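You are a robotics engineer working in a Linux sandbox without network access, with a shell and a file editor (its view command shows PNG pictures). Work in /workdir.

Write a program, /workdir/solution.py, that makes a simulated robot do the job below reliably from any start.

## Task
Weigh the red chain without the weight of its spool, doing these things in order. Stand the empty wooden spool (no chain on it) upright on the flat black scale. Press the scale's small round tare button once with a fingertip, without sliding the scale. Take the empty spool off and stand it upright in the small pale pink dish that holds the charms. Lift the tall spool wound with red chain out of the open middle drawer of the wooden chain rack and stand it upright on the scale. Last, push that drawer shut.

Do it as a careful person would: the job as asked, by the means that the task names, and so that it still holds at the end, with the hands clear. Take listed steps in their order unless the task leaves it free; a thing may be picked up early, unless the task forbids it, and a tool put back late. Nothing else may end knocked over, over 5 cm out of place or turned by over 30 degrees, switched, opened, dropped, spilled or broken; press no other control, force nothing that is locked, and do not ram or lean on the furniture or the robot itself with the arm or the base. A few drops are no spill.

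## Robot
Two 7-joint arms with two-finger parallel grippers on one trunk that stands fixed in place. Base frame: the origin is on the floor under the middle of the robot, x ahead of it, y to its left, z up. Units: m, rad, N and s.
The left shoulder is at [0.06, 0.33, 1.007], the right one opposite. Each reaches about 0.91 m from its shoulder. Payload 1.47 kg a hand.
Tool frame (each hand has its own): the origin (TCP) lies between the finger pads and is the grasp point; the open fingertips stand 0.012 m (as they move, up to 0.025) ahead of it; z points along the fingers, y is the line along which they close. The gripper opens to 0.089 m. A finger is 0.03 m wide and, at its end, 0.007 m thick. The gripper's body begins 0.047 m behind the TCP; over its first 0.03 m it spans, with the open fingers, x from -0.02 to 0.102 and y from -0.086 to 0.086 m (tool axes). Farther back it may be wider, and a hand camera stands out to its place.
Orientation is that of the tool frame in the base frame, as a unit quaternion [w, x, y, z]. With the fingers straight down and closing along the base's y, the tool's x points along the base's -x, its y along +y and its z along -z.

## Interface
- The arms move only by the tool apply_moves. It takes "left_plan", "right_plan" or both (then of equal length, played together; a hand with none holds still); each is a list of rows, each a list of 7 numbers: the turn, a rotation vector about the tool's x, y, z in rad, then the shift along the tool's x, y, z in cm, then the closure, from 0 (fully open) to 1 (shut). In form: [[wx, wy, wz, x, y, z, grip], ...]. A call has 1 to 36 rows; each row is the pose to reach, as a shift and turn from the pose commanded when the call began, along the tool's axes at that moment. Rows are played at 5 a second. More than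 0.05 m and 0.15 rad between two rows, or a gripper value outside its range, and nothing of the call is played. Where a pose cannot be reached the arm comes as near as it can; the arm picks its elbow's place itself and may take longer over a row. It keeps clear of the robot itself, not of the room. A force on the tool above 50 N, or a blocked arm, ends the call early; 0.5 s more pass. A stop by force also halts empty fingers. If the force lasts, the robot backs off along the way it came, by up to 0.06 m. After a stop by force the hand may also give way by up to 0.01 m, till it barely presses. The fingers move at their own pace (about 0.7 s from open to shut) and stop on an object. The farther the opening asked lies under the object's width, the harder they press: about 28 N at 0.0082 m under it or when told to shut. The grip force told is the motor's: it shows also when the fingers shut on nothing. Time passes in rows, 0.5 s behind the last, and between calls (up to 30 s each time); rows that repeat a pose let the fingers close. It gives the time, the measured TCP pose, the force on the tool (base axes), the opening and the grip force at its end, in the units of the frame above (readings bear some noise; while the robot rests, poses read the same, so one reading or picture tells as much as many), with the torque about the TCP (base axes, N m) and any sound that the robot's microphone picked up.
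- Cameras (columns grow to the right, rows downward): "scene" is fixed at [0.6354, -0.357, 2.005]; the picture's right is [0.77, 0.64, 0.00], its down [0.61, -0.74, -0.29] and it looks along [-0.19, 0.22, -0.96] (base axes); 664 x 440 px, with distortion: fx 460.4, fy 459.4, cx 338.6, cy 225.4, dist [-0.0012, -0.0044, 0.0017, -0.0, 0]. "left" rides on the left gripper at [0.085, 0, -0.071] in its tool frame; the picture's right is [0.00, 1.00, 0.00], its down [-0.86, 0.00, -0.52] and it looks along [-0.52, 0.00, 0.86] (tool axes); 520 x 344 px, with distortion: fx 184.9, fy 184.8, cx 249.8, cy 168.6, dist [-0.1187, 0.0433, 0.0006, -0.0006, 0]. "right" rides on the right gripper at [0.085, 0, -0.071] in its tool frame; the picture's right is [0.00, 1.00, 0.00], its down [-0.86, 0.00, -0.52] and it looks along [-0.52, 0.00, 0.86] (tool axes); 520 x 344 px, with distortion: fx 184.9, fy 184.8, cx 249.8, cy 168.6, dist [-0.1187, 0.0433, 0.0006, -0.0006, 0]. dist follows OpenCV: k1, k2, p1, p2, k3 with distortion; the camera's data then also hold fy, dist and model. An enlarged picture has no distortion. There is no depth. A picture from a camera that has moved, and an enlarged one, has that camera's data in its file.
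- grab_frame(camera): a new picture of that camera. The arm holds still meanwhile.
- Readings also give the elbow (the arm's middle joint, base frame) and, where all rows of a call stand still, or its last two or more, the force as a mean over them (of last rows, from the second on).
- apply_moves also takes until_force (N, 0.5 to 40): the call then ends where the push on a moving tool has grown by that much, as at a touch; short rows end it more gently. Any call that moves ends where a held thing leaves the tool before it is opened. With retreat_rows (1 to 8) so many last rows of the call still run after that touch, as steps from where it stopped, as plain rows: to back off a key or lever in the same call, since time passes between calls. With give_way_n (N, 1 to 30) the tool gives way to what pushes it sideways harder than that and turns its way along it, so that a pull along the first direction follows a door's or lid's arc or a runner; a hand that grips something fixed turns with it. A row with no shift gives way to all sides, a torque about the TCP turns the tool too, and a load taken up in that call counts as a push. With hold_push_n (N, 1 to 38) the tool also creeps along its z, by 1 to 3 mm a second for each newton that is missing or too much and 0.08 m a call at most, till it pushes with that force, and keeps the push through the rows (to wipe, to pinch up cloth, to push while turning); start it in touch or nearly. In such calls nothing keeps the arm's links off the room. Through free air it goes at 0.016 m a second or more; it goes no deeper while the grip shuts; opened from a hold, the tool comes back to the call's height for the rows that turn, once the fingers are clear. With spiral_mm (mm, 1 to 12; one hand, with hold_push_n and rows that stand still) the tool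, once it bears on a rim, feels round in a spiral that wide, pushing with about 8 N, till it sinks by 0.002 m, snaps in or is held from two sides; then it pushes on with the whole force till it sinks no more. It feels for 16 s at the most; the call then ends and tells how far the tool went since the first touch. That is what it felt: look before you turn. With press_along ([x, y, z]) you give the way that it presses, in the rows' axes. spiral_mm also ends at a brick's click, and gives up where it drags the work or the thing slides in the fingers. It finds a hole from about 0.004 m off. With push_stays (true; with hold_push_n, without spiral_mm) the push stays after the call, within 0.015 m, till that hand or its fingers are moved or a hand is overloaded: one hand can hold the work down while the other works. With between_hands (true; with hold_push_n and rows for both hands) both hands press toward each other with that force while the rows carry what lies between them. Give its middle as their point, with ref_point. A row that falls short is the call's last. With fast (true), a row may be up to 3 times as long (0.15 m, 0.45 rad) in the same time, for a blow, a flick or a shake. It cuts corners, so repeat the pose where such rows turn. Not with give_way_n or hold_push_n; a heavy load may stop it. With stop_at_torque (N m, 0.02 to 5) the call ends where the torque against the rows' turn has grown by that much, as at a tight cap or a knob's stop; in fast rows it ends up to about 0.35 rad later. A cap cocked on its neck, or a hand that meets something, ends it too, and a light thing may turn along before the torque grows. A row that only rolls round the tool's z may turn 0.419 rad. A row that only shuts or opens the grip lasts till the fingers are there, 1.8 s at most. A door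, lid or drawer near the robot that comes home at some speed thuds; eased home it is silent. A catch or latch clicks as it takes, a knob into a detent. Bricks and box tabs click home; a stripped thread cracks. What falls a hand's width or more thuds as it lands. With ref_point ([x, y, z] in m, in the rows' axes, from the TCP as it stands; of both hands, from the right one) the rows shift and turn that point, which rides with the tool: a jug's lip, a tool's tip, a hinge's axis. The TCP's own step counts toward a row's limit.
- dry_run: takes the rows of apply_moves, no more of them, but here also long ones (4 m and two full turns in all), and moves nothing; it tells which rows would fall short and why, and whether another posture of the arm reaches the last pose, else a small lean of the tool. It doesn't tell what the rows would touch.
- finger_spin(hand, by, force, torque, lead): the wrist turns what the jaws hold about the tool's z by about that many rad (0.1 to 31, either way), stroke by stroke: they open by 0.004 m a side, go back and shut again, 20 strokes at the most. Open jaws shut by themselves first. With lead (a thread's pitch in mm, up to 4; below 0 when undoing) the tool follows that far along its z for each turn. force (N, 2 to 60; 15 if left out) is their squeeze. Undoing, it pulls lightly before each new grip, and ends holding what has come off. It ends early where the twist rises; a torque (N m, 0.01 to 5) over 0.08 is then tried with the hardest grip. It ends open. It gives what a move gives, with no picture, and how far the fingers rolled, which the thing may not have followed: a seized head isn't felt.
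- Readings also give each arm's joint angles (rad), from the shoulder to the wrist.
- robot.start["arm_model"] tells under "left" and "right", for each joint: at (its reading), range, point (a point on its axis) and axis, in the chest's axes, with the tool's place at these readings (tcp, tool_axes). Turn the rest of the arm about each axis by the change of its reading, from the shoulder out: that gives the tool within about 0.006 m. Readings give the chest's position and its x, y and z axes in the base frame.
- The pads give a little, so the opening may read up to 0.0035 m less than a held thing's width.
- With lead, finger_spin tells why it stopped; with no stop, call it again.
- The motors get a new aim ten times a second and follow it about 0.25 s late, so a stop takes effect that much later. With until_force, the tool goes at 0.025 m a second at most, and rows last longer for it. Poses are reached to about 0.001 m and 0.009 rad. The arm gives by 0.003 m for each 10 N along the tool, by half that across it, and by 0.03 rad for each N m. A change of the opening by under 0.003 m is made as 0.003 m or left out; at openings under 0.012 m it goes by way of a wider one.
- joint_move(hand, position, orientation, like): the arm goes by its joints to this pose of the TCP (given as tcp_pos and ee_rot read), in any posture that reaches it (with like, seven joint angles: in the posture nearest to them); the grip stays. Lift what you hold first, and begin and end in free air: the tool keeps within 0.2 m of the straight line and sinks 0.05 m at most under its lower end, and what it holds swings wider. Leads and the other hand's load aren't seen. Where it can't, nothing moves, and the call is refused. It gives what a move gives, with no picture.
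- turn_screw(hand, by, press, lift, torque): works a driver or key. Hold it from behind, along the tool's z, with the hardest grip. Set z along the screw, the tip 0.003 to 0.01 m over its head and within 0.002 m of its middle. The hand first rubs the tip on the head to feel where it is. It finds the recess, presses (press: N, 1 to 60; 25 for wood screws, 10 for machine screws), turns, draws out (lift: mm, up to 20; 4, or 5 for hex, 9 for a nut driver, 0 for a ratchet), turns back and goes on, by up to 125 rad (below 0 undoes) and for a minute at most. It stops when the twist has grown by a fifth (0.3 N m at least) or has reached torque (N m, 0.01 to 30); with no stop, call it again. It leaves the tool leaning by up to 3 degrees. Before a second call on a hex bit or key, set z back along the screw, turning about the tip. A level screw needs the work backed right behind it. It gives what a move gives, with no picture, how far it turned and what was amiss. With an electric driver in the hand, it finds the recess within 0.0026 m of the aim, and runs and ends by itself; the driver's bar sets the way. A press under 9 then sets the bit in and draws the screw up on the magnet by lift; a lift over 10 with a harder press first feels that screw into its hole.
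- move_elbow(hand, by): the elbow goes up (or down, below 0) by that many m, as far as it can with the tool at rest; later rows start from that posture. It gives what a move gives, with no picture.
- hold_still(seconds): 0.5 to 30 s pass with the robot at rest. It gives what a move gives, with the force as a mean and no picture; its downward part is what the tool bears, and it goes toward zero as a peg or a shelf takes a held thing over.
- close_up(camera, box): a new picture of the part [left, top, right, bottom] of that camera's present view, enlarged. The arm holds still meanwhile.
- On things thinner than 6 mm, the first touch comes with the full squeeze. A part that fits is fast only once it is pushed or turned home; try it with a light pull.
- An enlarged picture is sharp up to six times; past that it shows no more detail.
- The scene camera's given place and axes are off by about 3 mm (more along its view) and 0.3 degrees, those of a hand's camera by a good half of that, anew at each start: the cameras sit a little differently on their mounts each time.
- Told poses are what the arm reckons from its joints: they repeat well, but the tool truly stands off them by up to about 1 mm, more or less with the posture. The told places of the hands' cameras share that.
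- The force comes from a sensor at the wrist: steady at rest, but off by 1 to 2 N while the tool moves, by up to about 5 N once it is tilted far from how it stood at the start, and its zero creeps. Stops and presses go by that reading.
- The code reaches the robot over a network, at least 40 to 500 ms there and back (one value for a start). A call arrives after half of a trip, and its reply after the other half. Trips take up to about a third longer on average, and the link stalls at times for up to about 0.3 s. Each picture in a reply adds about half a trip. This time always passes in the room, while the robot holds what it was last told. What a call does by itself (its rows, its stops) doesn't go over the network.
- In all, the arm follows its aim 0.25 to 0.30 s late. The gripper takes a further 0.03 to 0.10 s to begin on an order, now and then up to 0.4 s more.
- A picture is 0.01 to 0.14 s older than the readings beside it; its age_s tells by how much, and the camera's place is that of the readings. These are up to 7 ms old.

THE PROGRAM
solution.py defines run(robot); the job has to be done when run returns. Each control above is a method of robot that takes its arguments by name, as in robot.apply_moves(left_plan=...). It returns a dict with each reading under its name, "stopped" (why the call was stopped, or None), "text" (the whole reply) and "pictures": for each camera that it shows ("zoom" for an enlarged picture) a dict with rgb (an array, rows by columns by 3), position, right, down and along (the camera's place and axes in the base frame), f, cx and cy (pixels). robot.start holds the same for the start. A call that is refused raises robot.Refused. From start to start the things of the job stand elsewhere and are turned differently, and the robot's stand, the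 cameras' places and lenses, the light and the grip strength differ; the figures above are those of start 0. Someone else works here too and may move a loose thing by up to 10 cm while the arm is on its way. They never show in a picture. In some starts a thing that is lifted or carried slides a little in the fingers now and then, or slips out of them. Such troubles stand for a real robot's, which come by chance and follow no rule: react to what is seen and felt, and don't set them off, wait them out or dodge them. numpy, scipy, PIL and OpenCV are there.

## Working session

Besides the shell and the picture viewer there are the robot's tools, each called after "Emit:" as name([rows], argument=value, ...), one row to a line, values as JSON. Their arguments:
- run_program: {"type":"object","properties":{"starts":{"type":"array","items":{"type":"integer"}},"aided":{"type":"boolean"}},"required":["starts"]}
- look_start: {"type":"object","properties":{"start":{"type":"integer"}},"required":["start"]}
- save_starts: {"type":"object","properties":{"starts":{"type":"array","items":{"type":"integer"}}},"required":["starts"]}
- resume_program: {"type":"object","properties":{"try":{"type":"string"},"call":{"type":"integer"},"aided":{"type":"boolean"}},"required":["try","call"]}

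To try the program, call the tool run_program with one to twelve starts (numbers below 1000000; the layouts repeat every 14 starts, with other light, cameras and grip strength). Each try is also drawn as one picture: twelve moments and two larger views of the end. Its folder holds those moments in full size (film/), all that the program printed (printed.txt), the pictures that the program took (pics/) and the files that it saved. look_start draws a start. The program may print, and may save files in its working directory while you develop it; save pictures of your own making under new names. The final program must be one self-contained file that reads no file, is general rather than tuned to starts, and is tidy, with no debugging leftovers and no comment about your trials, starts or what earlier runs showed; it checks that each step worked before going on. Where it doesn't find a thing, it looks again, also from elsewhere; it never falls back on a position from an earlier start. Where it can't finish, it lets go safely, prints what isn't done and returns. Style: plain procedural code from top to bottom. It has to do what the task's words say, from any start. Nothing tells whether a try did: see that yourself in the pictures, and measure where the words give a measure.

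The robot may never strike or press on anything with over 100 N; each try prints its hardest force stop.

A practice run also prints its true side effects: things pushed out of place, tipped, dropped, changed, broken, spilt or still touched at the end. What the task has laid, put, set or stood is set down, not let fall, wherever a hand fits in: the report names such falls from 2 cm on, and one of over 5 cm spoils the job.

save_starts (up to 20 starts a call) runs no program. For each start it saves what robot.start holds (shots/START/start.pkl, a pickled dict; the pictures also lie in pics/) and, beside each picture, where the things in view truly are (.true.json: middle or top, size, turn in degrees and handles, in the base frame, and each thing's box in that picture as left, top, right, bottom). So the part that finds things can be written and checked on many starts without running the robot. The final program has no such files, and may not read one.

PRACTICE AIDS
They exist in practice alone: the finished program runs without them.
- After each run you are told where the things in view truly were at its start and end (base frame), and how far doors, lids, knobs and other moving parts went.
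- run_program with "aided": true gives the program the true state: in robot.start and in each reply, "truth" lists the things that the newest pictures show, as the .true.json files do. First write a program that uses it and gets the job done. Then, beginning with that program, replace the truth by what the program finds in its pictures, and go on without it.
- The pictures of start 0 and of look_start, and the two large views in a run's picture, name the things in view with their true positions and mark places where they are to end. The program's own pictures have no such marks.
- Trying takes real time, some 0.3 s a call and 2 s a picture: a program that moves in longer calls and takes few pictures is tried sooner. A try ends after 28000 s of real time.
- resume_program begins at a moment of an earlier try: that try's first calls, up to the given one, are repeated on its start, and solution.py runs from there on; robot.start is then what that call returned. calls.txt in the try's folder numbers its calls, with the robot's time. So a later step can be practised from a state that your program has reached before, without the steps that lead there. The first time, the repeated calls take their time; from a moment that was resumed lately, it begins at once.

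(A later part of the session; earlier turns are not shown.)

```bash
cd /workdir && cat src/a_head.py src/b_geom.py src/c_plan.py
```

```text
"""Tare the scale with the empty spool, then put the spool of red chain on it.

Lengths are in metres and angles in radians, in the robot's base frame.
A hand's pose is [x, y, z, heading, tilt]: the jaws close along a level line,
and the fingers lean from straight down toward the heading by the tilt, with
the hand's camera on top. A thing's place is [x, y, z, heading, lean]: its
upward axis leans toward the heading by the lean.
"""
import cv2
import numpy as np
from scipy.spatial.transform import Rotation

HANDS = ("left", "right")
SPOOLS = ("empty", "red")
TITLES = dict(rack="the rack", scale="the scale", dish="the dish", empty="the empty spool", red="the red spool")
DEG = np.pi / 180
UP = np.array([0.0, 0.0, 1.0])

# Sizes of the things. Boxes are x0, x1, y0, y1, z0, z1, slant, with heights from the bench.
BENCH_Z = 0.94
CLUTTER_Z = BENCH_Z + 0.047         # the small things on the bench stay under this
SPOOL_R, SPOOL_H, BARREL_R, BORE_R = 0.0135, 0.043, 0.0067, 0.0035
DISH_R, DISH_Z = 0.048, BENCH_Z + 0.022
DISH_FLOOR_R, DISH_FLOOR_Z = 0.038, BENCH_Z + 0.004
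DISH_WALL = (0.037, 0.041, -0.0125, 0.0125, 0.0, 0.022, 0.36)
CHARM_H = 0.0015
SCALE_Z = BENCH_Z + 0.018
SCALE_HALF, SCALE_CORNER = (0.085, 0.11), 0.021
SCALE_BOX = (-0.085, 0.085, -0.11, 0.11, -1.0, 0.018, 0.0)
PAN_AT, DISPLAY_AT, BUTTON_AT = (0.0, 0.018), (0.0, -0.086), (0.056, -0.086)
DISPLAY_HALF = (0.030, 0.012)
BUTTON_R, BUTTON_Z = 0.009, SCALE_Z + 0.003

# The furniture, in the rack's frame. That lies at the front foot of the rack's
# right side: x runs the way that the drawers shut, y along them.
TRAY_Z = BENCH_Z + 0.14
TRAY_BOX = (-0.045, 0.068, 0.031, 0.386, -1.0, 0.14, 0.0)
DRAWER_TRAVEL = 0.125
DRAWER_POST = (-0.076, 0.027)       # bare wood beside the hanging chains
POST_Z = BENCH_Z + 0.2
DRAWER_BOXES = [(-0.099, -0.051, 0.015, 0.402, 0.11, 0.247, 0.22), (-0.06, 0.077, 0.006, 0.411, 0.125, 0.203, 0.0)]
RACK_BOX = (-0.009, 0.26, -0.005, 0.422, 0.0, 0.38, 0.265)
BESIDE_RACK = [(-0.07, 0.4, 0.43, 0.8, 0.0, 0.6, 0.0), (-0.2, 0.4, 0.6, 0.9, 0.0, 1.0, 0.0),
               (-0.4, -0.2, 0.68, 1.2, 0.0, 1.0, 0.0)]
BENCH_BOX = (-0.227, 2.0, -2.0, 0.5, -1.0, 0.0, 0.0)
OFF_BENCH = [(-2.0, -0.227, -2.0, 2.0, -2.0, 2.0, 0.0), (-2.0, -0.075, -0.308, 2.0, -2.0, 2.0, 0.0),
             (0.262, 2.0, -0.308, 2.0, -2.0, 2.0, 0.0)]
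OPEN_BENCH = (-2.0, 2.0, -2.0, -0.01, -1.0, 0.0, 0.0)
WORK_MIDDLE, WORK_REACH = (0.05, -0.35), 0.45
BENCH_LOOKOUTS = [(0.08, -0.2), (-0.05, -0.45), (0.2, -0.45), (-0.05, -0.68)]
TRAY_LOOKOUTS = [(0.0, 0.17), (0.0, 0.09), (0.0, 0.28)]

# The gripper, in tool axes. Balls are x, y, z, radius; a finger's y counts from its pad.
FULL_WIDTH = 0.0887
STRADDLE = 0.048                    # the opening for a spool that stands free
NARROW = 0.039                      # fits between the pegs of the drawer
FLANGE_AT = np.array([0.0, 0.0, -0.001])         # where a free spool's top is held
DRAWER_FLANGE_AT = np.array([-0.005, 0.0, 0.007])
DRAWER_TILT = 20 * DEG              # clears the drawer's front and the drawer above
TIP_Z = 0.018                       # where a lying spool is held
FINGERTIP = np.array([-0.015, 0.0, 0.023])       # the lower edge of the shut fingers
FINGER_BALLS = np.array([(x, 0.0035, 0.0205, 0.0035) for x in (-0.012, 0.0, 0.012)]
                        + [(x, 0.004, 0.009, 0.0065) for x in (-0.009, 0.009)]
                        + [(0.0, 0.007, -0.008, 0.015), (0.0, 0.012, -0.032, 0.019), (0.0, 0.037, -0.055, 0.021)])
HAND_BALLS = np.array([(0.003, y, z, 0.04) for y in (-0.025, 0.025) for z in (-0.078, -0.105, -0.135)]
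                      + [(0.0, 0.0, z, 0.054) for z in (-0.17, -0.21, -0.25)]
                      + [(-0.04, 0.0, -0.105, 0.032), (0.06, 0.0, -0.11, 0.02), (0.092, 0.0, -0.083, 0.027)])
LINK_R = 0.068

# The way of a spool's foot off its peg, and on to where the hand looks from: back, up and the tool's tilt.
OFF_PEG = [(0.0, 0.0, DRAWER_TILT), (0.0, 0.022, DRAWER_TILT), (0.0, 0.04, 24 * DEG), (-0.004, 0.078, 32 * DEG),
           (-0.004, 0.12, 41 * DEG), (0.1, 0.125, 42 * DEG)]

arms = {}           # each arm's joints, from robot.start
now = {}            # the newest readings
closure = {}        # what each gripper was last told
found = {}          # the places where the things were last seen
kept = {}           # pictures for later use: the bench, and the grain on each spool's top
tumbled = {}        # for spools that have fallen, the likeness of grain by which their top is known again
unsure = set()      # those of them of which no end has been seen yet
held = {}           # the grip of the hand that holds a spool


class Stuck(Exception):
    """A step of the job can't be done."""


class Slipped(Exception):
    """A spool has left the fingers."""


# ---------------------------------------------------------------- geometry

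def wrap(angle):
    return (angle + np.pi) % (2 * np.pi) - np.pi


def level(heading):
    """The level unit vector of a heading."""
    return np.stack([np.cos(heading), np.sin(heading), np.zeros_like(heading)], -1)


def grid(*values):
    """Every combination of the values, as flat arrays."""
    return [column.ravel() for column in np.meshgrid(*values, indexing="ij")]


def on(place, local, z=0.0):
    """The base-frame points at height z for points given in a thing's own frame."""
    return np.array([place[0], place[1], z]) + np.array(local) @ level(place[3] + np.array([0, np.pi / 2]))


def gap(a, b):
    """The level distance between points."""
    return np.linalg.norm(np.asarray(a)[..., :2] - np.asarray(b)[..., :2], axis=-1)


def spots_around(centre, reach, step, z):
    x, y = grid(*[np.arange(-reach, reach + step / 2, step)] * 2)
    return np.column_stack([centre[0] + x, centre[1] + y, np.full(len(x), z)])[np.hypot(x, y) <= reach]


def axis_of(place):
    """The upward axes of things."""
    return UP * np.cos(place[..., 4:5]) + level(place[..., 3]) * np.sin(place[..., 4:5])


def place_of(middle, axis):
    """The places of spools, given their middles and upward axes."""
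    angles = np.stack([np.arctan2(axis[..., 1], axis[..., 0]), np.arccos(np.clip(axis[..., 2], -1, 1))], -1)
    return np.concatenate([middle, angles], -1)


def lying(place):
    return np.abs(np.cos(place[..., 4])) < 0.7


def half_height(lean):
    """How high a spool's middle is over its lowest point."""
    return SPOOL_H / 2 * np.abs(np.cos(lean)) + SPOOL_R * np.abs(np.sin(lean))


def tool_axes(pose):
    """The rotation matrices of poses."""
    ahead, tilt = level(pose[..., 3]), pose[..., 4:5]
    x = ahead * np.cos(tilt) + UP * np.sin(tilt)
    z = ahead * np.sin(tilt) - UP * np.cos(tilt)
    return np.stack([x, np.cross(z, x), z], -1)


def pose_for(point, tool_point, heading, tilt):
    """The poses that bring a point of the tool to a point of the room."""
    heading, tilt = np.broadcast_arrays(heading, tilt)
    pose = np.stack([0.0 * tilt, 0.0 * tilt, 0.0 * tilt, heading, tilt], -1)
    pose[..., :3] = point - tool_axes(pose) @ tool_point
    return pose


def shifted(pose, back=0.0, up=0.0):
    """The pose drawn back against its heading and raised."""
    pose = np.array(pose)
    pose[..., :3] += up * UP - back * level(pose[..., 3])
    return pose


def hover(pose):
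    """The pose from which a hand looks at its work and goes in."""
    return shifted(pose, 0.03, 0.06)


def apart(a, b):
    """How far poses differ, with a radian counted as 0.15 m."""
    return np.linalg.norm(a[..., :3] - b[..., :3], axis=-1) + 0.15 * np.abs(wrap(a[..., 3:] - b[..., 3:])).sum(-1)


def carried(grip, pose):
    """The places of a gripped spool at poses of the hand."""
    tool = tool_axes(pose)
    return place_of(pose[..., :3] + tool @ grip["middle"], tool @ grip["axis"])


# ---------------------------------------------------------------- the room

def boxes(place, sizes):
    """Solids for boxes that are given in a thing's frame."""
    return [(place[0], place[1], place[3], *size) for size in sizes]


def distance(points, solids):
    """How far points lie from the nearest of the solids; below 0 inside one."""
    at_x, at_y, turn, x0, x1, y0, y1, z0, z1, slant = np.transpose(solids)
    dx, dy, z = points[..., 0:1] - at_x, points[..., 1:2] - at_y, points[..., 2:3] - BENCH_Z
    x, y = dx * np.cos(turn) + dy * np.sin(turn) - slant * (z - z0), dy * np.cos(turn) - dx * np.sin(turn)
    out = np.stack([np.maximum(x0 - x, x - x1), np.maximum(y0 - y, y - y1), np.maximum(z0 - z, z - z1)])
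    return (np.linalg.norm(np.maximum(out, 0), axis=0) + np.minimum(out.max(0), 0)).min(-1)


def over(points, name, box):
    """Whether points lie over a box of a thing."""
    return distance(points[..., :3] * (1, 1, 0) + (BENCH_Z - 0.5) * UP, boxes(found[name], [box])) < 0


def inland(points):
    """How far inside the bench's edges points lie."""
    return distance(points, boxes(found["rack"], OFF_BENCH))


def ground(points):
    """The height of what a spool would rest on at the points."""
    return np.select([over(points, "rack", TRAY_BOX), over(points, "scale", SCALE_BOX),
                      gap(points, found["dish"]) < DISH_FLOOR_R], [TRAY_Z, SCALE_Z, DISH_FLOOR_Z + CHARM_H], BENCH_Z)


def furniture():
    """The solids of the rack, its drawer and what stands beside it."""
    return boxes(found["rack"], [RACK_BOX] + BESIDE_RACK) + boxes(found["drawer"], DRAWER_BOXES)


def spool_solids(but=None):
    solids = []
    for name in SPOOLS:
        if name in found and name != but:
            place = found[name]
            length, height = half_height(place[4] + np.pi / 2), place[2] + half_height(place[4]) - BENCH_Z
            solids += boxes(place, [(-length, length, -SPOOL_R, SPOOL_R, 0.0, height, 0.0)])
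    return solids


def standing_about(but=None):
    """The solids of all that is known to stand on the bench."""
    solids = furniture() + spool_solids(but)
    if "scale" in found:
        solids += boxes(found["scale"], [SCALE_BOX])
    if "dish" in found:
        solids += [(*found["dish"][:2], turn, *DISH_WALL) for turn in np.arange(12) * 30 * DEG]
    return solids


def surroundings(but=None):
    return standing_about(but) + boxes(found["rack"], [BENCH_BOX])

# ---------------------------------------------------------------- the arms' reach

def load_arms(start):
    chest = np.array(start["chest position"])
    for hand in HANDS:
        model = start["arm_model"][hand]
        axis = np.array(model["axis"])
        arms[hand] = dict(at=np.array(model["at"]), range=np.array(model["range"]),
                          point=np.array(model["point"]) + chest, tcp=np.array(model["tcp"]) + chest,
                          axis=axis / np.linalg.norm(axis, axis=1, keepdims=True),
                          tool=Rotation.from_matrix(np.transpose(model["tool_axes"])).as_matrix())


def bearing(hand, point):
    """The heading from a hand's shoulder to points."""
    away = np.asarray(point)[..., :2] - arms[hand]["point"][0, :2]
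    return np.arctan2(away[..., 1], away[..., 0])


def forward(hand, q):
    """TCP, tool axes, joint points and joint axes for rows of joint angles."""
    arm = arms[hand]
    turn, shift = np.tile(np.eye(3), (len(q), 1, 1)), np.zeros((len(q), 3))
    points, axes = [], []
    for point, axis, angle in zip(arm["point"], arm["axis"], (q - arm["at"]).T):
        points.append(turn @ point + shift)
        axes.append(turn @ axis)
        skew, angle = np.cross(np.eye(3), axis), angle[:, None, None]
        turn = turn @ (np.eye(3) + np.sin(angle) * skew + (1 - np.cos(angle)) * (skew @ skew))
        shift = points[-1] - turn @ point
    return turn @ arm["tcp"] + shift, turn @ arm["tool"], np.stack(points, 1), np.stack(axes, 1)


def follow(hand, q, poses, rounds):
    """The joint angles near q that reach the poses, and by how much each misses."""
    goal, limits = tool_axes(poses), arms[hand]["range"]
    for left in range(rounds, -1, -1):
        tcp, tool, points, axes = forward(hand, q)
        twist = Rotation.from_matrix(goal @ tool.transpose(0, 2, 1)).as_rotvec()
        error = np.hstack([poses[:, :3] - tcp, 0.3 * twist])
        if not left:
            return q, np.linalg.norm(error, axis=1)
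        rates = np.concatenate([np.cross(axes, tcp[:, None] - points), 0.3 * axes], 2)
        weights = np.linalg.solve(rates.transpose(0, 2, 1) @ rates + 2e-4 * np.eye(6), error[..., None])
        step = (rates @ weights)[..., 0]
        step /= np.maximum(1, np.abs(step).max(1, keepdims=True) / 0.3)
        q = np.clip(q + step, limits[:, 0] + 0.01, limits[:, 1] - 0.01)


def easy_posture(hand, poses):
    """Joint angles for poses with the elbow up, and whether each pose is reached so."""
    sign, toward = np.sign(arms[hand]["axis"][0, 2]), bearing(hand, poses)
    q = np.tile([0.0, 0.1, 0.0, 1.6, 0.0, 1.5, 0.0], (len(poses), 1))
    q[:, 0], q[:, 6] = sign * toward, sign * wrap(toward - poses[:, 3])
    q[:, 5] -= poses[:, 4]
    q, miss = follow(hand, q, poses, 14)
    return q, (miss < 0.001) & (q[:, 3] > 0.62) & (q[:, 3] < 2.85) & (np.abs(q[:, 6]) < 2.8)


def balls(hand, q, width, load=None):
    """Centres and radii of balls that cover the gripper, its load and the arm."""
    tcp, tool, points, _ = forward(hand, q)
    finger = FINGER_BALLS + (0, width / 2, 0, 0)
    local = [finger, finger * (1, -1, 1, 1), HAND_BALLS]
    if load:
        local.append([(*(load["middle"] + load["axis"] * along), 0.014) for along in (-0.011, 0.011)])
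    local = np.vstack(local)
    links = [points[:, a] + share * (points[:, b] - points[:, a])
             for a, b in ((0, 2), (3, 4)) for share in (0, 0.2, 0.4, 0.6, 0.8, 1)]
    centres = np.hstack([tcp[:, None] + local[:, :3] @ tool.transpose(0, 2, 1), np.stack(links, 1)])
    return centres, np.append(local[:, 3], [LINK_R] * len(links))


def other_hand(hand):
    return HANDS[hand == "left"]


def laden(hand):
    return held.get("hand") == hand


def strain(hand, stages, width, solids):
    """How awkward each choice is, given its pose at every stage; infinite where it can't be done."""
    cost = 0.15 * np.abs(wrap(stages[0][:, 3] - bearing(hand, stages[0])))
    for poses in stages:
        alive = np.flatnonzero(np.isfinite(cost))
        if not len(alive):
            break
        q, reached = easy_posture(hand, poses[alive])
        centres, radii = balls(hand, q, width)
        free = distance(centres, solids) - radii
        low = centres[..., 2] - radii < CLUTTER_Z
        extra = (2 * np.maximum(1.0 - q[:, 3], 0) + 2 * np.maximum(0.6 - q[:, 5], 0)
                 + 15 * np.maximum(np.minimum(radii, 0.03) - free, 0).sum(1)
                 + 10 * (low * radii * clutter(centres)).sum(1))
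        cost[alive] += np.where(reached & (free.min(1) > 0.001), extra, np.inf)
    return cost


def route_room(hand, q, solids):
    """The free room round each ball of a moving arm, from the solids and from the other arm."""
    centres, radii = balls(hand, q, now[hand + "_width"], held if laden(hand) else None)
    other = other_hand(hand)
    theirs, their_radii = balls(other, np.array([now[other + "_joint angles"]]), now[other + "_width"])
    large = their_radii > 0.01
    between = np.linalg.norm(centres[:, :, None] - theirs[0, large], axis=-1) - their_radii[large] - 0.02
    return np.minimum(distance(centres, solids), between.min(-1)) - radii


def route_costs(hand, routes, solids, needed, swivel):
    """What each route of four poses costs; infinite where the arm can't follow it with the room needed."""
    paths = np.concatenate([np.linspace(routes[:, k], routes[:, k + 1], 15)[1:] for k in range(3)])
    q = np.tile(now[hand + "_joint angles"], (len(routes), 1))
    least_bend, most_swivel = min(0.55, q[0, 3]) - 0.03, max(swivel, abs(q[0, 2]) + 0.2)
    cost, alive = np.zeros(len(routes)), np.arange(len(routes))
    if laden(hand):
        peril = 40 * np.exp(-np.maximum(inland(paths), -0.01) / 0.035) + 40 * (paths[..., 2] - BENCH_Z)
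        cost += (peril[1:] * np.linalg.norm(np.diff(paths[..., :3], axis=0), axis=-1)).sum(0)
    for poses in paths:
        reached, miss = follow(hand, q, poses[alive], 3)
        fine = ((miss < 0.002) & (reached[:, 3] > least_bend) & (reached[:, 3] < 2.9)
                & (np.abs(reached[:, 2]) < most_swivel) & (route_room(hand, reached, solids) > needed).all(1))
        cost[alive] += np.where(fine, np.linalg.norm(reached - q, axis=1), np.inf)
        q, alive = reached[fine], alive[fine]
        if not len(alive):
            return cost
    cost[alive] += 2 * np.linalg.norm(q - easy_posture(hand, routes[:1, 3])[0], axis=1)
    return cost


def plan_route(hand, goal):
    """Poses that lead a hand to the goal, or None. A spool is carried low and well inside the bench's edges."""
    start, goal = hand_pose(hand), np.array(goal)
    goal[3] = bearing(hand, goal) + wrap(goal[3] - bearing(hand, goal))
    small_things = (*BENCH_BOX[:5], CLUTTER_Z - BENCH_Z - 0.015, 0.0)
    solids = furniture() + boxes(found["rack"], [small_things]) + spool_solids(held.get("name"))
    ends = np.vstack([now[hand + "_joint angles"], easy_posture(hand, goal[None])[0]])
    at_ends = route_room(hand, ends, solids).min(0)
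    shoulder, random = arms[hand]["point"][0], np.random.default_rng(0)
    for count, spread, margin, swivel in ((60, 0.4, 0.02, 1.0), (200, 1, 0.02, 1.3), (200, 0.5, 0.01, 1.3),
                                          (500, 1, 0.004, np.pi)):
        needed = np.minimum(margin, at_ends - 0.004)
        routes = np.tile(np.linspace(start, goal, 4), (count, 1, 1))
        via, size = routes[1:, 1:3], (count - 1, 2)
        shares = np.sort(random.uniform(-0.1, 1.1, (*size, 3)).clip(0, 1), 1)
        via[...] = start + shares[..., [0, 0, 1, 2, 2]] * (goal - start)
        via[..., :2] += random.uniform(-0.15, 0.15, (*size, 2)) * spread
        via[..., 2] += 0.25 * spread * random.uniform(0, 1, size) ** (3 if laden(hand) else 1)
        if not laden(hand):
            via[..., :2] += random.uniform(-0.1, 0.6 * spread, (*size, 1)) * (shoulder[:2] - via[..., :2])
            via[..., 4] += random.uniform(-0.2, 0.5, size) * spread
        cost = route_costs(hand, routes, solids, needed, swivel)
        if np.isfinite(cost.min()):
            break
    else:
        return None
    for step in (0.08, 0.05, 0.03, 0.02) if laden(hand) else (0.04,):
        routes = np.tile(routes[np.argmin(cost)], (80, 1, 1))
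        routes[1:, 1:3] += random.normal(0, step, (79, 2, 5)) * (1, 1, 0.4, 3, 1) * (random.random((79, 2, 5)) < 0.5)
        cost = route_costs(hand, routes, solids, needed, swivel)
    return routes[np.argmin(cost), 1:]
```

```bash
cd /workdir && cat src/d_move.py src/e_see.py
```

```text
# ---------------------------------------------------------------- moving

def note(reply):
    now.update({key: value for key, value in reply.items() if key != "pictures"})
    return reply


def note_fall(name):
    tumbled[name] = 0.55
    unsure.add(name)


def hand_frame(hand):
    w, x, y, z = now[hand + "_ee_rot"]
    return np.array(now[hand + "_tcp_pos"]), Rotation.from_quat([x, y, z, w]).as_matrix()


def hand_pose(hand):
    """A hand's pose, with the heading counted the way that the wrist is wound."""
    tcp, tool = hand_frame(hand)
    heading = np.arctan2(tool[0, 1], -tool[1, 1])
    wound = bearing(hand, tcp) - np.sign(arms[hand]["axis"][0, 2]) * now[hand + "_joint angles"][6]
    return np.array([*tcp, wound + wrap(heading - wound), np.arctan2(tool[2, 0], -tool[2, 2])])


def play(robot, hand, poses, **options):
    """One call with a row for each pose. Tells why it was stopped, or None."""
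    tcp, tool = hand_frame(hand)
    poses = np.array(poses)
    turns = Rotation.from_matrix(tool.T @ tool_axes(poses)).as_rotvec()
    rows = np.column_stack([turns, 100 * (poses[:, :3] - tcp) @ tool, np.full(len(poses), closure[hand])])
    stopped = note(robot.apply_moves(**{hand + "_plan": rows.tolist()}, **options))["stopped"]
    if laden(hand) and now[hand + "_width"] < BARREL_R:
        place = carried(held, hand_pose(hand))
        found[held["name"]] = np.array([place[0], place[1], ground(place) + SPOOL_H / 2, 0.0, 0.0])
        note_fall(held["name"])
        held.clear()
        raise Slipped
    return stopped


def steps(start, corners, stride):
    """Poses along straight legs from the start through the corners, a stride apart at most."""
    poses = []
    for corner in corners:
        turn = np.linalg.norm(corner[3:] - start[3:])
        count = int(max(np.linalg.norm(corner[:3] - start[:3]) / stride, turn / 0.12)) + 1
        poses += list(np.linspace(start, corner, count + 1)[1:])
        start = corner
    return poses


def move(robot, hand, corners, stride=0.012, wound=False, **options):
    """Move a hand along straight legs. Tells why it was stopped, or None."""
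    start, corners = hand_pose(hand), np.array(corners)
    if not wound:
        corners[:, 3] = start[3] + wrap(corners[:, 3] - start[3])
    poses = steps(start, corners, stride)
    poses.append(poses[-1])
    longest = 30 if np.ptp(poses, axis=0)[3:].sum() < 2 else 16
    for part in np.array_split(poses, (len(poses) - 1) // longest + 1):
        stopped = play(robot, hand, part, **options)
        if stopped:
            return stopped
    return None


def set_width(robot, hand, width):
    wanted = float(np.clip(1 - width / FULL_WIDTH, 0, 1))
    if wanted != closure[hand]:
        closure[hand] = wanted
        note(robot.apply_moves(**{hand + "_plan": [[0.0] * 6 + [wanted]] * 3}))


def travel(robot, hand, goal):
    """Bring a hand to a pose through free air. Tells whether it got there."""
    for _ in range(4):
        if apart(hand_pose(hand), goal) < 0.006:
            return True
        route = plan_route(hand, goal)
        if route is None:
            return False
        move(robot, hand, route, stride=0.018 if laden(hand) else 0.04, wound=True)
    return apart(hand_pose(hand), goal) < 0.012


def park(robot, hand):
    """Draw a hand back beside its shoulder, out of the other's way and out of the picture."""
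    shoulder = arms[hand]["point"][0]
    side = np.sign(shoulder[1])
    outward, tilt = grid(side * np.array([-10, 5, 20, 35]) * DEG, np.array([10, 25]) * DEG)
    poses = pose_for(shoulder + 0.27 * level(outward) + 0.24 * UP, np.zeros(3), outward, tilt)
    if apart(poses, hand_pose(hand)).min() > 0.02:
        cost = strain(hand, [poses], FULL_WIDTH, furniture()) - side * outward
        for choice in np.argsort(cost)[:3]:
            if np.isfinite(cost[choice]) and travel(robot, hand, poses[choice]):
                break

# ---------------------------------------------------------------- matching outlines

def line(*corners, z=None, step=0.03):
    """Short segments along a line through corners, which lie at height z if it is given."""
    corners = np.array([corner if z is None else (*corner, z) for corner in corners])
    legs = [np.linspace(a, b, int(np.linalg.norm(b - a) / step) + 2) for a, b in zip(corners, corners[1:])]
    return np.concatenate([np.stack([leg[:-1], leg[1:]], 1) for leg in legs])


def arc(radius, z, count, centre=(0.0, 0.0), span=(0, 360)):
    """Short segments that touch a circle."""
    angles = np.linspace(*span, 2 * count + 1)[1::2] * DEG
    middles = np.array([*centre, z]) + radius * level(angles)
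    return middles[:, None] + 0.1 * radius * np.stack([-level(angles + np.pi / 2), level(angles + np.pi / 2)], 1)


def oblong(centre, half, z, step):
    signs = np.array([(-1, -1), (1, -1), (1, 1), (-1, 1), (-1, -1)])
    return line(*(centre + signs * half), z=z, step=step)


def outlines():
    """The edges that each thing shows, in its own frame."""
    drawer = np.concatenate(
        [line((x, 0.035), (x, 0.385), z=0.232, step=0.035) for x in (-0.056, -0.046)]
        + [line((-0.067, y, 0.241), (-0.028, y, 0.241), step=0.012) for y in (0.02, 0.031)]
        + [line((-0.03, y), (0.06, y), z=0.19, step=0.015) for y in (0.02, 0.031)]
        + [line((-0.088, y, 0.14), (-0.067, y, 0.241), step=0.03) for y in (0.02, 0.031)])
    side = line((0.002, 0.0, 0.0), (0.254, 0.0, 0.0), step=0.04)
    bench = np.concatenate([line((-0.227, -0.6), (-0.227, -0.308), (-0.075, -0.308), (-0.075, -0.02), z=0.0),
                            line((0.262, -0.02), (0.262, -0.308), z=0.0, step=0.05)])
    inner = np.array(SCALE_HALF) - SCALE_CORNER
    case = [line(sign * np.array(a), sign * np.array(b), z=-0.001, step=0.02) for sign in (1, -1)
            for a, b in (((SCALE_HALF[0], -inner[1]), (SCALE_HALF[0], inner[1])),
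                         ((-inner[0], SCALE_HALF[1]), (inner[0], SCALE_HALF[1])))]
    case += [arc(SCALE_CORNER, -0.001, 2, inner * signs, (90 * k, 90 * k + 90))
             for k, signs in enumerate([(1, 1), (-1, 1), (-1, -1), (1, -1)])]
    panel = np.concatenate([oblong(DISPLAY_AT, DISPLAY_HALF, 0.0, 0.01), arc(BUTTON_R, 0.003, 6, BUTTON_AT)])
    end = SPOOL_H / 2
    profile = [line((0, r * BARREL_R, -0.011), (0, r * BARREL_R, 0.011), step=0.005) for r in (1, -1)]
    profile += [line((0, r * 0.008, z * 0.0138), (0, r * 0.013, z * 0.0183), step=0.004)
                for r in (1, -1) for z in (1, -1)]
    far_rim, near_rim = (arc(SPOOL_R - 0.0004, z * (end - 0.0004), 8, span=(-85, 85)) for z in (-1, 1))
    face = np.concatenate([arc(SPOOL_R, end - 0.0005, 20), arc(BORE_R, end, 8)])
    return dict(
        rack=np.concatenate([drawer, side, bench]), drawer=drawer,
        scale=np.concatenate(case + [panel]), panel=panel,
        dish=np.concatenate([arc(DISH_R, DISH_Z - BENCH_Z, 30), arc(DISH_FLOOR_R, DISH_FLOOR_Z - BENCH_Z, 15)]),
        face=face, profile=np.concatenate(profile + [far_rim, near_rim]),
        end_on=np.concatenate([face, far_rim] + [part[part[:, 0, 2] < 0] for part in profile]))


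OUTLINES = outlines()


def spread_out(picture, shape, places, local):
    """The base-frame points for a shape's own points; a spool turns its x to the camera."""
    axis, front = axis_of(places), level(places[..., 3])
    if shape in ("face", "profile", "end_on"):
        front = picture["position"] - places[..., :3]
        front = front - axis * np.sum(front * axis, -1, keepdims=True)
        front = front / np.linalg.norm(front, axis=-1, keepdims=True)
    frames = np.stack([front, np.cross(axis, front), axis], -2)
    return places[..., None, :3].astype(np.float32) + local.astype(np.float32) @ frames.astype(np.float32)


def project(picture, points):
    """The pixels where points show."""
    axes = np.float32([picture["right"], picture["down"], picture["along"]])
    seen = (np.float32(points) - np.float32(picture["position"])).reshape(-1, 3) @ axes.T
    depth = np.maximum(seen[:, 2], 0.01)
    x, y = seen[:, 0] / depth, seen[:, 1] / depth
    if "dist" in picture:
        k1, k2, p1, p2, k3 = np.float32(picture["dist"])
        r = np.minimum(x * x + y * y, 4)
        swell = 1 + r * (k1 + r * (k2 + r * k3)) + 2 * (p1 * y + p2 * x)
        x, y = x * swell + p2 * r, y * swell + p1 * r
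    pixels = np.stack([picture["f"] * x + picture["cx"], picture.get("fy", picture["f"]) * y + picture["cy"]], -1)
    return np.float32(pixels).reshape(*np.shape(points)[:-1], 2)


def sample(image, pixels):
    """An image's values at pixels."""
    flat = pixels.reshape(-1, 2)
    rows = np.resize(flat, (len(flat) // 256 + 1, 256, 2))
    values = cv2.remap(image, rows, None, cv2.INTER_LINEAR).reshape(-1, *image.shape[2:])
    return values[:len(flat)].reshape(*pixels.shape[:-1], *image.shape[2:])


def colours(picture, points):
    """The colours at points; black outside the picture."""
    return sample(picture["rgb"], project(picture, points))


def pixel_size(picture, point):
    return np.linalg.norm(point[:3] - picture["position"]) / picture["f"]


def uncovered(picture):
    """1 at the pixels that the camera's own gripper doesn't hide."""
    mask, hand = np.ones(picture["rgb"].shape[:2], np.float32), picture["camera"]
    if hand in HANDS:
        tcp, tool = hand_frame(hand)
        half = now[hand + "_width"] / 2
        tip = 0.026 - 6 * half ** 2
        finger = [(half - 0.001, tip), (half + 0.009, tip), (half - 0.001, -0.02), (half + 0.014, -0.025)]
        links = [(half, -0.02), (half + 0.02, -0.022), (0.062, -0.06), (0.0, -0.06)]
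        parts = [[(x, side * y, z) for x in (-0.015, 0.015) for y, z in part]
                 for part in (finger, links) for side in (1, -1)]
        parts.append([(x, y, -0.05) for x in (0.005, 0.03) for y in (-0.045, 0.045)])
        if laden(hand):
            parts.append([held["middle"] + held["axis"] * end + 0.011 * np.array(corner)
                          for end in (-SPOOL_H / 2, SPOOL_H / 2) for corner in zip(*grid(*[(-1, 1)] * 3))])
        for part in parts:
            cv2.fillConvexPoly(mask, cv2.convexHull(np.int32(project(picture, tcp + np.array(part) @ tool.T))), 0)
    return mask


def prepared(picture, camera, softness):
    """The picture with the way that its edges run, as doubled angles; a clear edge has a length near 1."""
    picture = dict(picture, camera=camera, softness=softness, rgb=np.float32(picture["rgb"]))
    image = cv2.GaussianBlur(np.log(picture["rgb"] + 20), (0, 0), softness)
    dx, dy = (cv2.Sobel(image, -1, *order, scale=softness / 8) for order in ((1, 0), (0, 1)))
    xx, yy, xy = np.sum(dx * dx, 2), np.sum(dy * dy, 2), np.sum(dx * dy, 2)
    gain = 1.5 / (xx + yy + cv2.GaussianBlur(xx + yy, (0, 0), 2.5 * softness) + 0.0004)
    mask = uncovered(picture)
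    picture["edges"] = {0: np.dstack([(xx - yy) * gain * mask, 2 * xy * gain * mask, mask])}
    return picture


def match(picture, shape, places, blur=0):
    """How well the picture's edges follow what shows of a shape at each of the places: about 1 at best."""
    fields, blur, scores = picture["edges"], round(blur), []
    if blur not in fields:
        gain = np.hypot(1, blur / picture["softness"] / 1.5)
        fields[blur] = cv2.GaussianBlur(fields[0], (0, 0), blur) * np.float32([gain, gain, 1])
    local = OUTLINES[shape].transpose(1, 0, 2).reshape(-1, 3)
    for part in np.array_split(places, len(places) // 500 + 1):
        first, second = np.split(project(picture, spread_out(picture, shape, part, local)), 2, axis=1)
        edges = sample(fields[blur], (first + second) / 2)
        dx, dy = np.moveaxis(second - first, -1, 0)
        along = (edges[..., 0] * (dy * dy - dx * dx) - edges[..., 1] * 2 * dx * dy) / (dx * dx + dy * dy + 1e-9)
        scores.append(np.minimum(along, 1).mean(1) / (0.3 + 0.7 * edges[..., 2].mean(1)))
    return np.concatenate(scores)


def refine(picture, shape, place, spread):
    """The best place for a shape within about the spread of the given one, and its score."""
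    random, spread = np.random.default_rng(0), np.array(spread)
    pixels = spread[0] / pixel_size(picture, place)
    while True:
        places = place + spread * np.vstack([np.zeros(5), random.uniform(-1, 1, (300, 5))])
        scores = match(picture, shape, places, pixels / 5)
        place, spread, pixels = places[np.argmax(scores)], 0.7 * spread, 0.7 * pixels
        if pixels < 0.4:
            return place, scores.max()


def search(picture, shape, spots, turns, step, count, free):
    """The best few places for a shape, given its possible spots and [heading, lean] pairs."""
    spot, turn = grid(np.arange(len(spots)), np.arange(len(turns)))
    places = np.hstack([spots[spot], np.array(turns)[turn]])
    if not len(places):
        return []
    scores = match(picture, shape, places, 0.5 * step / pixel_size(picture, spots.mean(0)))
    size, best = np.abs(OUTLINES[shape]).max(), []
    for _ in range(count):
        place = places[np.argmax(scores)]
        spread = np.multiply(free, [step, step, step, step / size, step / size]) * 1.5
        best.append(refine(picture, shape, place, spread))
        scores[(gap(places, place) < 3 * step) & (np.abs(wrap(places[:, 3] - place[3])) < 1)] = -1
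    return sorted(best, key=lambda pair: -pair[1])


def headings(step, start=0, stop=360, lean=0):
    return [(heading * DEG, lean * DEG) for heading in np.arange(start, stop, step)]
```

```bash
cd /workdir && cat src/f_find.py
```

```text
# ---------------------------------------------------------------- looking

def snap(robot, camera):
    return prepared(note(robot.grab_frame(camera=camera))["pictures"][camera], camera, 0.8)


def enlarge(robot, frame, point, reach):
    """A new picture of the part of a frame that lies within the reach of a point."""
    size = np.array(frame["rgb"].shape[1::-1])
    half = size * np.clip(reach / pixel_size(frame, point) / size[1], 1 / 16, 1 / 2)
    middle = np.clip(project(frame, point[:3]), half, size - half)
    box = [int(edge) for edge in (*(middle - half), *(middle + half))]
    return prepared(note(robot.close_up(camera=frame["camera"], box=box))["pictures"]["zoom"], frame["camera"], 1.5)


def clutter(points):
    """How crowded with edges the bench is under the points: 0 where it is bare, 1 at most."""
    scene = kept["bench"]
    if "crowd" not in scene:
        edges = np.linalg.norm(scene["edges"][0][..., :2], axis=2)
        scene["crowd"] = np.maximum(1 - 4 * cv2.GaussianBlur(np.maximum(edges - 0.3, 0), (0, 0), 6), 0)
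    return 1 - sample(scene["crowd"], project(scene, points * (1, 1, 0) + BENCH_Z * UP))


def ring(place, radii, along, count=24):
    """Points on circles round a thing's axis, that far along it."""
    axis, side = axis_of(place), level(place[3] + np.pi / 2)
    angles = np.arange(count)[:, None] * 2 * np.pi / count
    spokes = side * np.cos(angles) + np.cross(axis, side) * np.sin(angles)
    return place[:3] + along * axis + np.multiply.outer(radii, spokes)


def typical(picture, points):
    """The median colour of those points that show."""
    shown = sample(picture["edges"][0], project(picture, points))[..., 2] > 0.9
    return np.median(colours(picture, points)[shown], axis=0) + 1 if shown.any() else np.ones(3)


def sight_rack(picture):
    spots = spots_around((0.5, 0.15), 0.55, 0.016, BENCH_Z)
    place, score = search(picture, "rack", spots, headings(3, -60, 91), 0.016, 4, (1, 1, 0, 1, 0))[0]
    return place if score > 0.55 else None


def sight_scale(picture, centre, reach):
    """The place of the dark oblong with its bright display, or None."""
    spots = spots_around(centre, reach, 0.01, SCALE_Z)
    for place, score in search(picture, "scale", spots, headings(6), 0.01, 5, (1, 1, 0.4, 1, 0)):
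        top = typical(picture, ring(place, [0.03, 0.06], 0))
        around = typical(picture, ring(place, [0.15], 0))
        if score > 0.55 and top.sum() < 0.8 * around.sum():
            return np.array([place[0], place[1], SCALE_Z, place[3], 0.0])
    return None


def sight_dish(picture, centre, reach):
    """The place of the round thing whose wall is pinker than the bench, or None."""
    spots = spots_around(centre, reach, 0.004, BENCH_Z)
    for place, score in search(picture, "dish", spots, [(0, 0)], 0.004, 4, (1, 1, 0.7, 0, 0)):
        wall, around = typical(picture, ring(place, [0.043], 0.014)), typical(picture, ring(place, [0.062], 0))
        if score > 0.42 and wall[0] / wall[1] > 1.03 * around[0] / around[1]:
            return np.array([place[0], place[1], BENCH_Z, 0.0, 0.0])
    return None


def wooden(colour):
    """Whether colours are warm enough for wood, or too bright to tell."""
    return (colour[..., 2] < 0.97 * colour[..., 0]) & (colour[..., 0] > 40) | (colour[..., 0] > 245)


def redness(colour):
    """How many times stronger the red of colours is than their green and blue; 0 for golden ones."""
    red, green, blue = np.moveaxis(colour + 5, -1, 0)
    return red / np.maximum(green, blue) * (green < 1.5 * blue)


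def facing(picture, place):
    """A spool's place with its axis toward the camera, and the cosine between that axis and the view."""
    view = picture["position"] - place[:3]
    cosine = axis_of(place) @ view / np.linalg.norm(view)
    return place_of(place[:3], axis_of(place) * np.sign(cosine)), abs(cosine)


def spool_fits(picture, name, centre, reach, step, count):
    """Places where a standing or a lying spool fits the picture, each with its score and its rank in its kind."""
    fits = []
    for shape, turns, free, stride in (("face", [(0, 0)], (1, 1, 0.5, 0, 0), step),
                                       ("profile", headings(15, 0, 180, 90), (1, 1, 0.5, 1, 0.5), 1.5 * step)):
        spots = spots_around(centre, reach, stride, 0.0)
        spots[:, 2] = ground(spots) + half_height(turns[0][1])
        possible = over(spots, "rack", OPEN_BENCH) | (over(spots, "rack", TRAY_BOX) & (name == "red"))
        probes = [(side * 0.009, 0, SPOOL_H / 2) for side in (1, -1)] if shape == "face" else [(0, 0, 0)]
        colour = colours(picture, spots[:, None] + probes)
        possible &= (redness(colour) > 1.6 if (name, shape) == ("red", "profile") else wooden(colour)).any(1)
        best = search(picture, shape, spots[possible & (inland(spots) > -0.01)], turns, stride, count, free)
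        for rank, (place, score) in enumerate(best):
            place, end_on = facing(picture, place)
            if lying(place) and end_on > 0.45 and score > 0.4:
                place, score = refine(picture, "end_on", place, (0.005, 0.005, 0.002, 0.15, 0.05))
            fits.append((place, score, rank))
    return fits


def is_spool(picture, name, place):
    """Whether the colours at a place are those of that spool: wood, an open bore, and red chain or none."""
    angle, along = grid(np.linspace(-0.7, 0.7, 7), np.linspace(-0.013, 0.013, 14))
    barrel = colours(picture, spread_out(picture, "profile", place, 0.008 * level(angle) + np.outer(along, UP)))
    wound, barrel_shows = np.mean(redness(barrel) > 2) > 0.1, facing(picture, place)[1] < 0.95
    if (barrel_shows or name not in found) and wound != (name == "red"):
        return False
    if lying(place):
        return wooden(typical(picture, np.concatenate([ring(place, [0.008], end * 0.017) for end in (-1, 1)])))
    wood = typical(picture, ring(place, [0.006, 0.008, 0.0105], SPOOL_H / 2))
    bore = colours(picture, ring(place, [0.0015, 0.0026], SPOOL_H / 2)).sum(-1)
    return wooden(wood) and np.any(np.percentile(bore, [10, 25]) / wood.sum() < [0.33, 0.5])


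def grains(robot, frame, place):
    """The wood grain, by radius and angle, on the end of a spool that its axis points to.

    It is taken round the end's middle first, then round points a little beside that.
    """
    picture = enlarge(robot, frame, place[:3] + SPOOL_H / 2 * axis_of(place), 0.016)
    place, _ = refine(picture, "face", place, (0.0015, 0.0015, 0.002, 0, 0))
    points, patterns = ring(place, np.arange(0.0048, 0.0118, 0.0002), SPOOL_H / 2, 240) - place[:3], []
    for middle in [place[:3], *ring(place, [0.0005, 0.001, 0.0015], 0, 8).reshape(-1, 3)]:
        shade = np.tile(np.log(colours(picture, middle + points)[..., 1:].sum(-1) + 5), 3)
        detail = (cv2.GaussianBlur(shade, (0, 0), 2) - cv2.GaussianBlur(shade, (0, 0), 8))[:, 240:480]
        limit = 2 * np.median(np.abs(detail))
        detail = np.clip(detail, -limit, limit)
        detail -= detail.mean(1, keepdims=True)
        patterns.append(detail / (np.linalg.norm(detail) + 1e-9))
    return np.array(patterns)


def likeness(grain, others):
    """How like a grain the best of the others is at its best turn: 1 at most."""
    return np.fft.irfft(np.fft.rfft(grain) * np.conj(np.fft.rfft(others))).sum(1).max()


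def right_way_round(robot, frame, name, place):
    """A spool's place with the axis toward its top end. After a fall, the grain tells the ends apart."""
    last = found.get(name, place)
    agreement = axis_of(place) @ axis_of(last)
    if abs(agreement) < 0.7:
        note_fall(name)
    toward, end_on = facing(frame, place)
    if frame["camera"] in HANDS and end_on > 0.6:
        if name not in kept and (gap(place, last) < 0.006 or name in tumbled):
            kept[name] = grains(robot, frame, toward)[0]
        if name in tumbled:
            unsure.discard(name)
            if likeness(kept[name], grains(robot, frame, toward)) > tumbled[name]:
                del tumbled[name]
                return toward
            if axis_of(toward) @ axis_of(last) > 0:
                tumbled[name] -= 0.04
            return place_of(place[:3], -axis_of(toward))
    return place if name in unsure else place_of(place[:3], axis_of(place) * np.sign(agreement))


def sight_spool(robot, frame, name, centre, reach):
    """The place of a spool, checked in an enlarged picture, or None."""
    guesses = spool_fits(frame, name, centre, reach, max(0.002, pixel_size(frame, centre)), 12)
    if frame["camera"] == "scene" and name in unsure:
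        guesses += spool_fits(enlarge(robot, frame, found[name], 0.14), name, found[name], 0.22, 0.002, 4)
    other = [found[spool] for spool in SPOOLS if spool != name and spool in found]
    tried, best, best_fit = [], None, 0.5
    for guess, score, _ in sorted(guesses, key=lambda fit: 0.2 * fit[2] - fit[1] - (gap(fit[0], centre) < 0.012)):
        if best_fit > 0.68 or len(tried) > 5:
            break
        if score > 0.35 and all(gap(guess, place) > 0.015 for place in other + tried):
            tried.append(guess)
            picture = enlarge(robot, frame, guess, 0.04)
            for place, fit, _ in spool_fits(picture, name, guess, 0.025, 0.0015, 2):
                fit -= 0.08 * lying(place)
                alone = all(gap(place, taken) > 0.02 for taken in other)
                if fit > best_fit and alone and is_spool(picture, name, place):
                    best, best_fit = place, fit
    if best is None:
        return None
    if not lying(best):
        best[2] = ground(best) + SPOOL_H / 2
    return right_way_round(robot, frame, name, best)


def see(robot, camera, name, centre, reach):
    """Look for a thing within the reach of a point and note its place. Tells whether it was seen."""
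    frame = snap(robot, camera)
    if name in SPOOLS:
        place = sight_spool(robot, frame, name, centre, reach)
    else:
        place = (sight_scale if name == "scale" else sight_dish)(frame, centre, reach)
    if place is not None:
        found[name] = place
    return place is not None


def off_peg(foot):
    """The poses that bring a spool which stands in the drawer off its peg and out."""
    heading = found["rack"][3]
    foot_at = DRAWER_FLANGE_AT - SPOOL_H * UP @ tool_axes(np.array([0, 0, 0, 0, DRAWER_TILT]))
    return np.array([pose_for(foot + up * UP - back * level(heading), foot_at, heading, tilt)
                     for back, up, tilt in OFF_PEG])


def look_out(robot, point):
    """Bring a hand to where its camera overlooks a point. Tells which hand, or None."""
    choices = []
    for hand in [held["hand"]] if held else HANDS:
        if point[2] >= TRAY_Z:
            poses = off_peg(point)[-1:]
        else:
            heading = bearing(hand, point) + np.array([-40, 0, 40]) * DEG
            poses = shifted(pose_for(point, np.zeros(3), heading, 30 * DEG), 0.09, 0.15)
        cost = strain(hand, [poses], FULL_WIDTH, surroundings())
        choices += [(cost.min(), hand, poses[np.argmin(cost)])] if np.isfinite(cost.min()) else []
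    for _, hand, pose in sorted(choices, key=lambda choice: choice[0]):
        park(robot, other_hand(hand))
        if not held:
            set_width(robot, hand, FULL_WIDTH)
        if travel(robot, hand, pose):
            return hand
    return None


def find(robot, name, hand=None):
    """Find a thing: with a hand's camera if one is given, else from above, else from lookouts.

    Tells which camera saw it.
    """
    if hand and see(robot, hand, name, found[name], 0.16):
        return hand
    rack = found["rack"]
    if name in found or name != "red":
        centre = found.get(name, on(rack, WORK_MIDDLE, BENCH_Z))
        if see(robot, "scene", name, centre, WORK_REACH):
            return "scene"
        for free in HANDS:
            if not laden(free):
                park(robot, free)
        if see(robot, "scene", name, centre, WORK_REACH):
            return "scene"
    points = list(on(rack, TRAY_LOOKOUTS, TRAY_Z)) if name == "red" else []
    points += list(on(rack, BENCH_LOOKOUTS, BENCH_Z))
    if name in found:
        last = np.array([*found[name][:2], ground(found[name]) if name in SPOOLS else BENCH_Z])
        points = sorted([last] + points, key=lambda point: gap(point, last))
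    for point in points:
        hand = look_out(robot, point)
        if hand and see(robot, hand, name, point, 0.25):
            return hand
    raise Stuck(f"{TITLES[name]} is nowhere to be seen")


def survey(robot):
    """Find the rack and the things on the bench."""
    for camera in ("scene", "scene", "scene", *HANDS):
        picture = snap(robot, camera)
        kept.setdefault("bench", picture)
        place = sight_rack(picture)
        if place is not None:
            break
    else:
        raise Stuck("the rack is nowhere to be seen")
    found.update(rack=place, drawer=place)
    for name in ("scale", "dish", "empty"):
        find(robot, name)


def refit_rack(robot, hand):
    """Correct the rack's place by the open drawer, which lies before a hand's camera."""
    rack = found["rack"]
    turns = headings(1, rack[3] / DEG - 3, rack[3] / DEG + 3.5)
    spots = spots_around(rack, 0.03, 0.004, BENCH_Z)
    place, score = search(snap(robot, hand), "drawer", spots, turns, 0.004, 3, (1, 1, 0, 1, 0))[0]
    if score > 0.6:
        found.update(rack=place, drawer=place)


def shows_zero(robot, hand):
    """Whether the scale's display holds a nought, which is the only sign with a tall hole."""
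    frame = snap(robot, hand)
    picture = enlarge(robot, frame, on(found["scale"], (0.015, DISPLAY_AT[1]), SCALE_Z), 0.055)
    panel, _ = refine(picture, "panel", found["scale"], (0.005, 0.005, 0.004, 0.03, 0))
    size = 0.0002
    local = np.stack(np.meshgrid(*[np.arange(0.002 - half, half - 0.002, size) for half in DISPLAY_HALF]), -1)
    shade = colours(picture, on(panel, local + DISPLAY_AT, panel[2]))[..., 1]
    light = np.uint8(shade > (np.percentile(shade, 3) + np.median(shade)) / 2)
    heights = cv2.connectedComponentsWithStats(light, connectivity=4)[2][1:, cv2.CC_STAT_HEIGHT] * size
    return bool(np.any((heights > 0.0085) & (heights < 0.014)))


def drawer_out(robot):
    """The drawer's place if it is still seen to stand out of the rack, else None."""
    picture, rack = snap(robot, "scene"), found["rack"]
    x, y = grid(np.arange(-0.015, DRAWER_TRAVEL - 0.03, 0.005), np.arange(-0.015, 0.016, 0.005))
    spots = on(rack, np.column_stack([x, y]), BENCH_Z)
    place, score = search(picture, "drawer", spots, [(rack[3], 0)], 0.005, 2, (1, 1, 0, 0.5, 0))[0]
    return place if score > 0.6 else None
```

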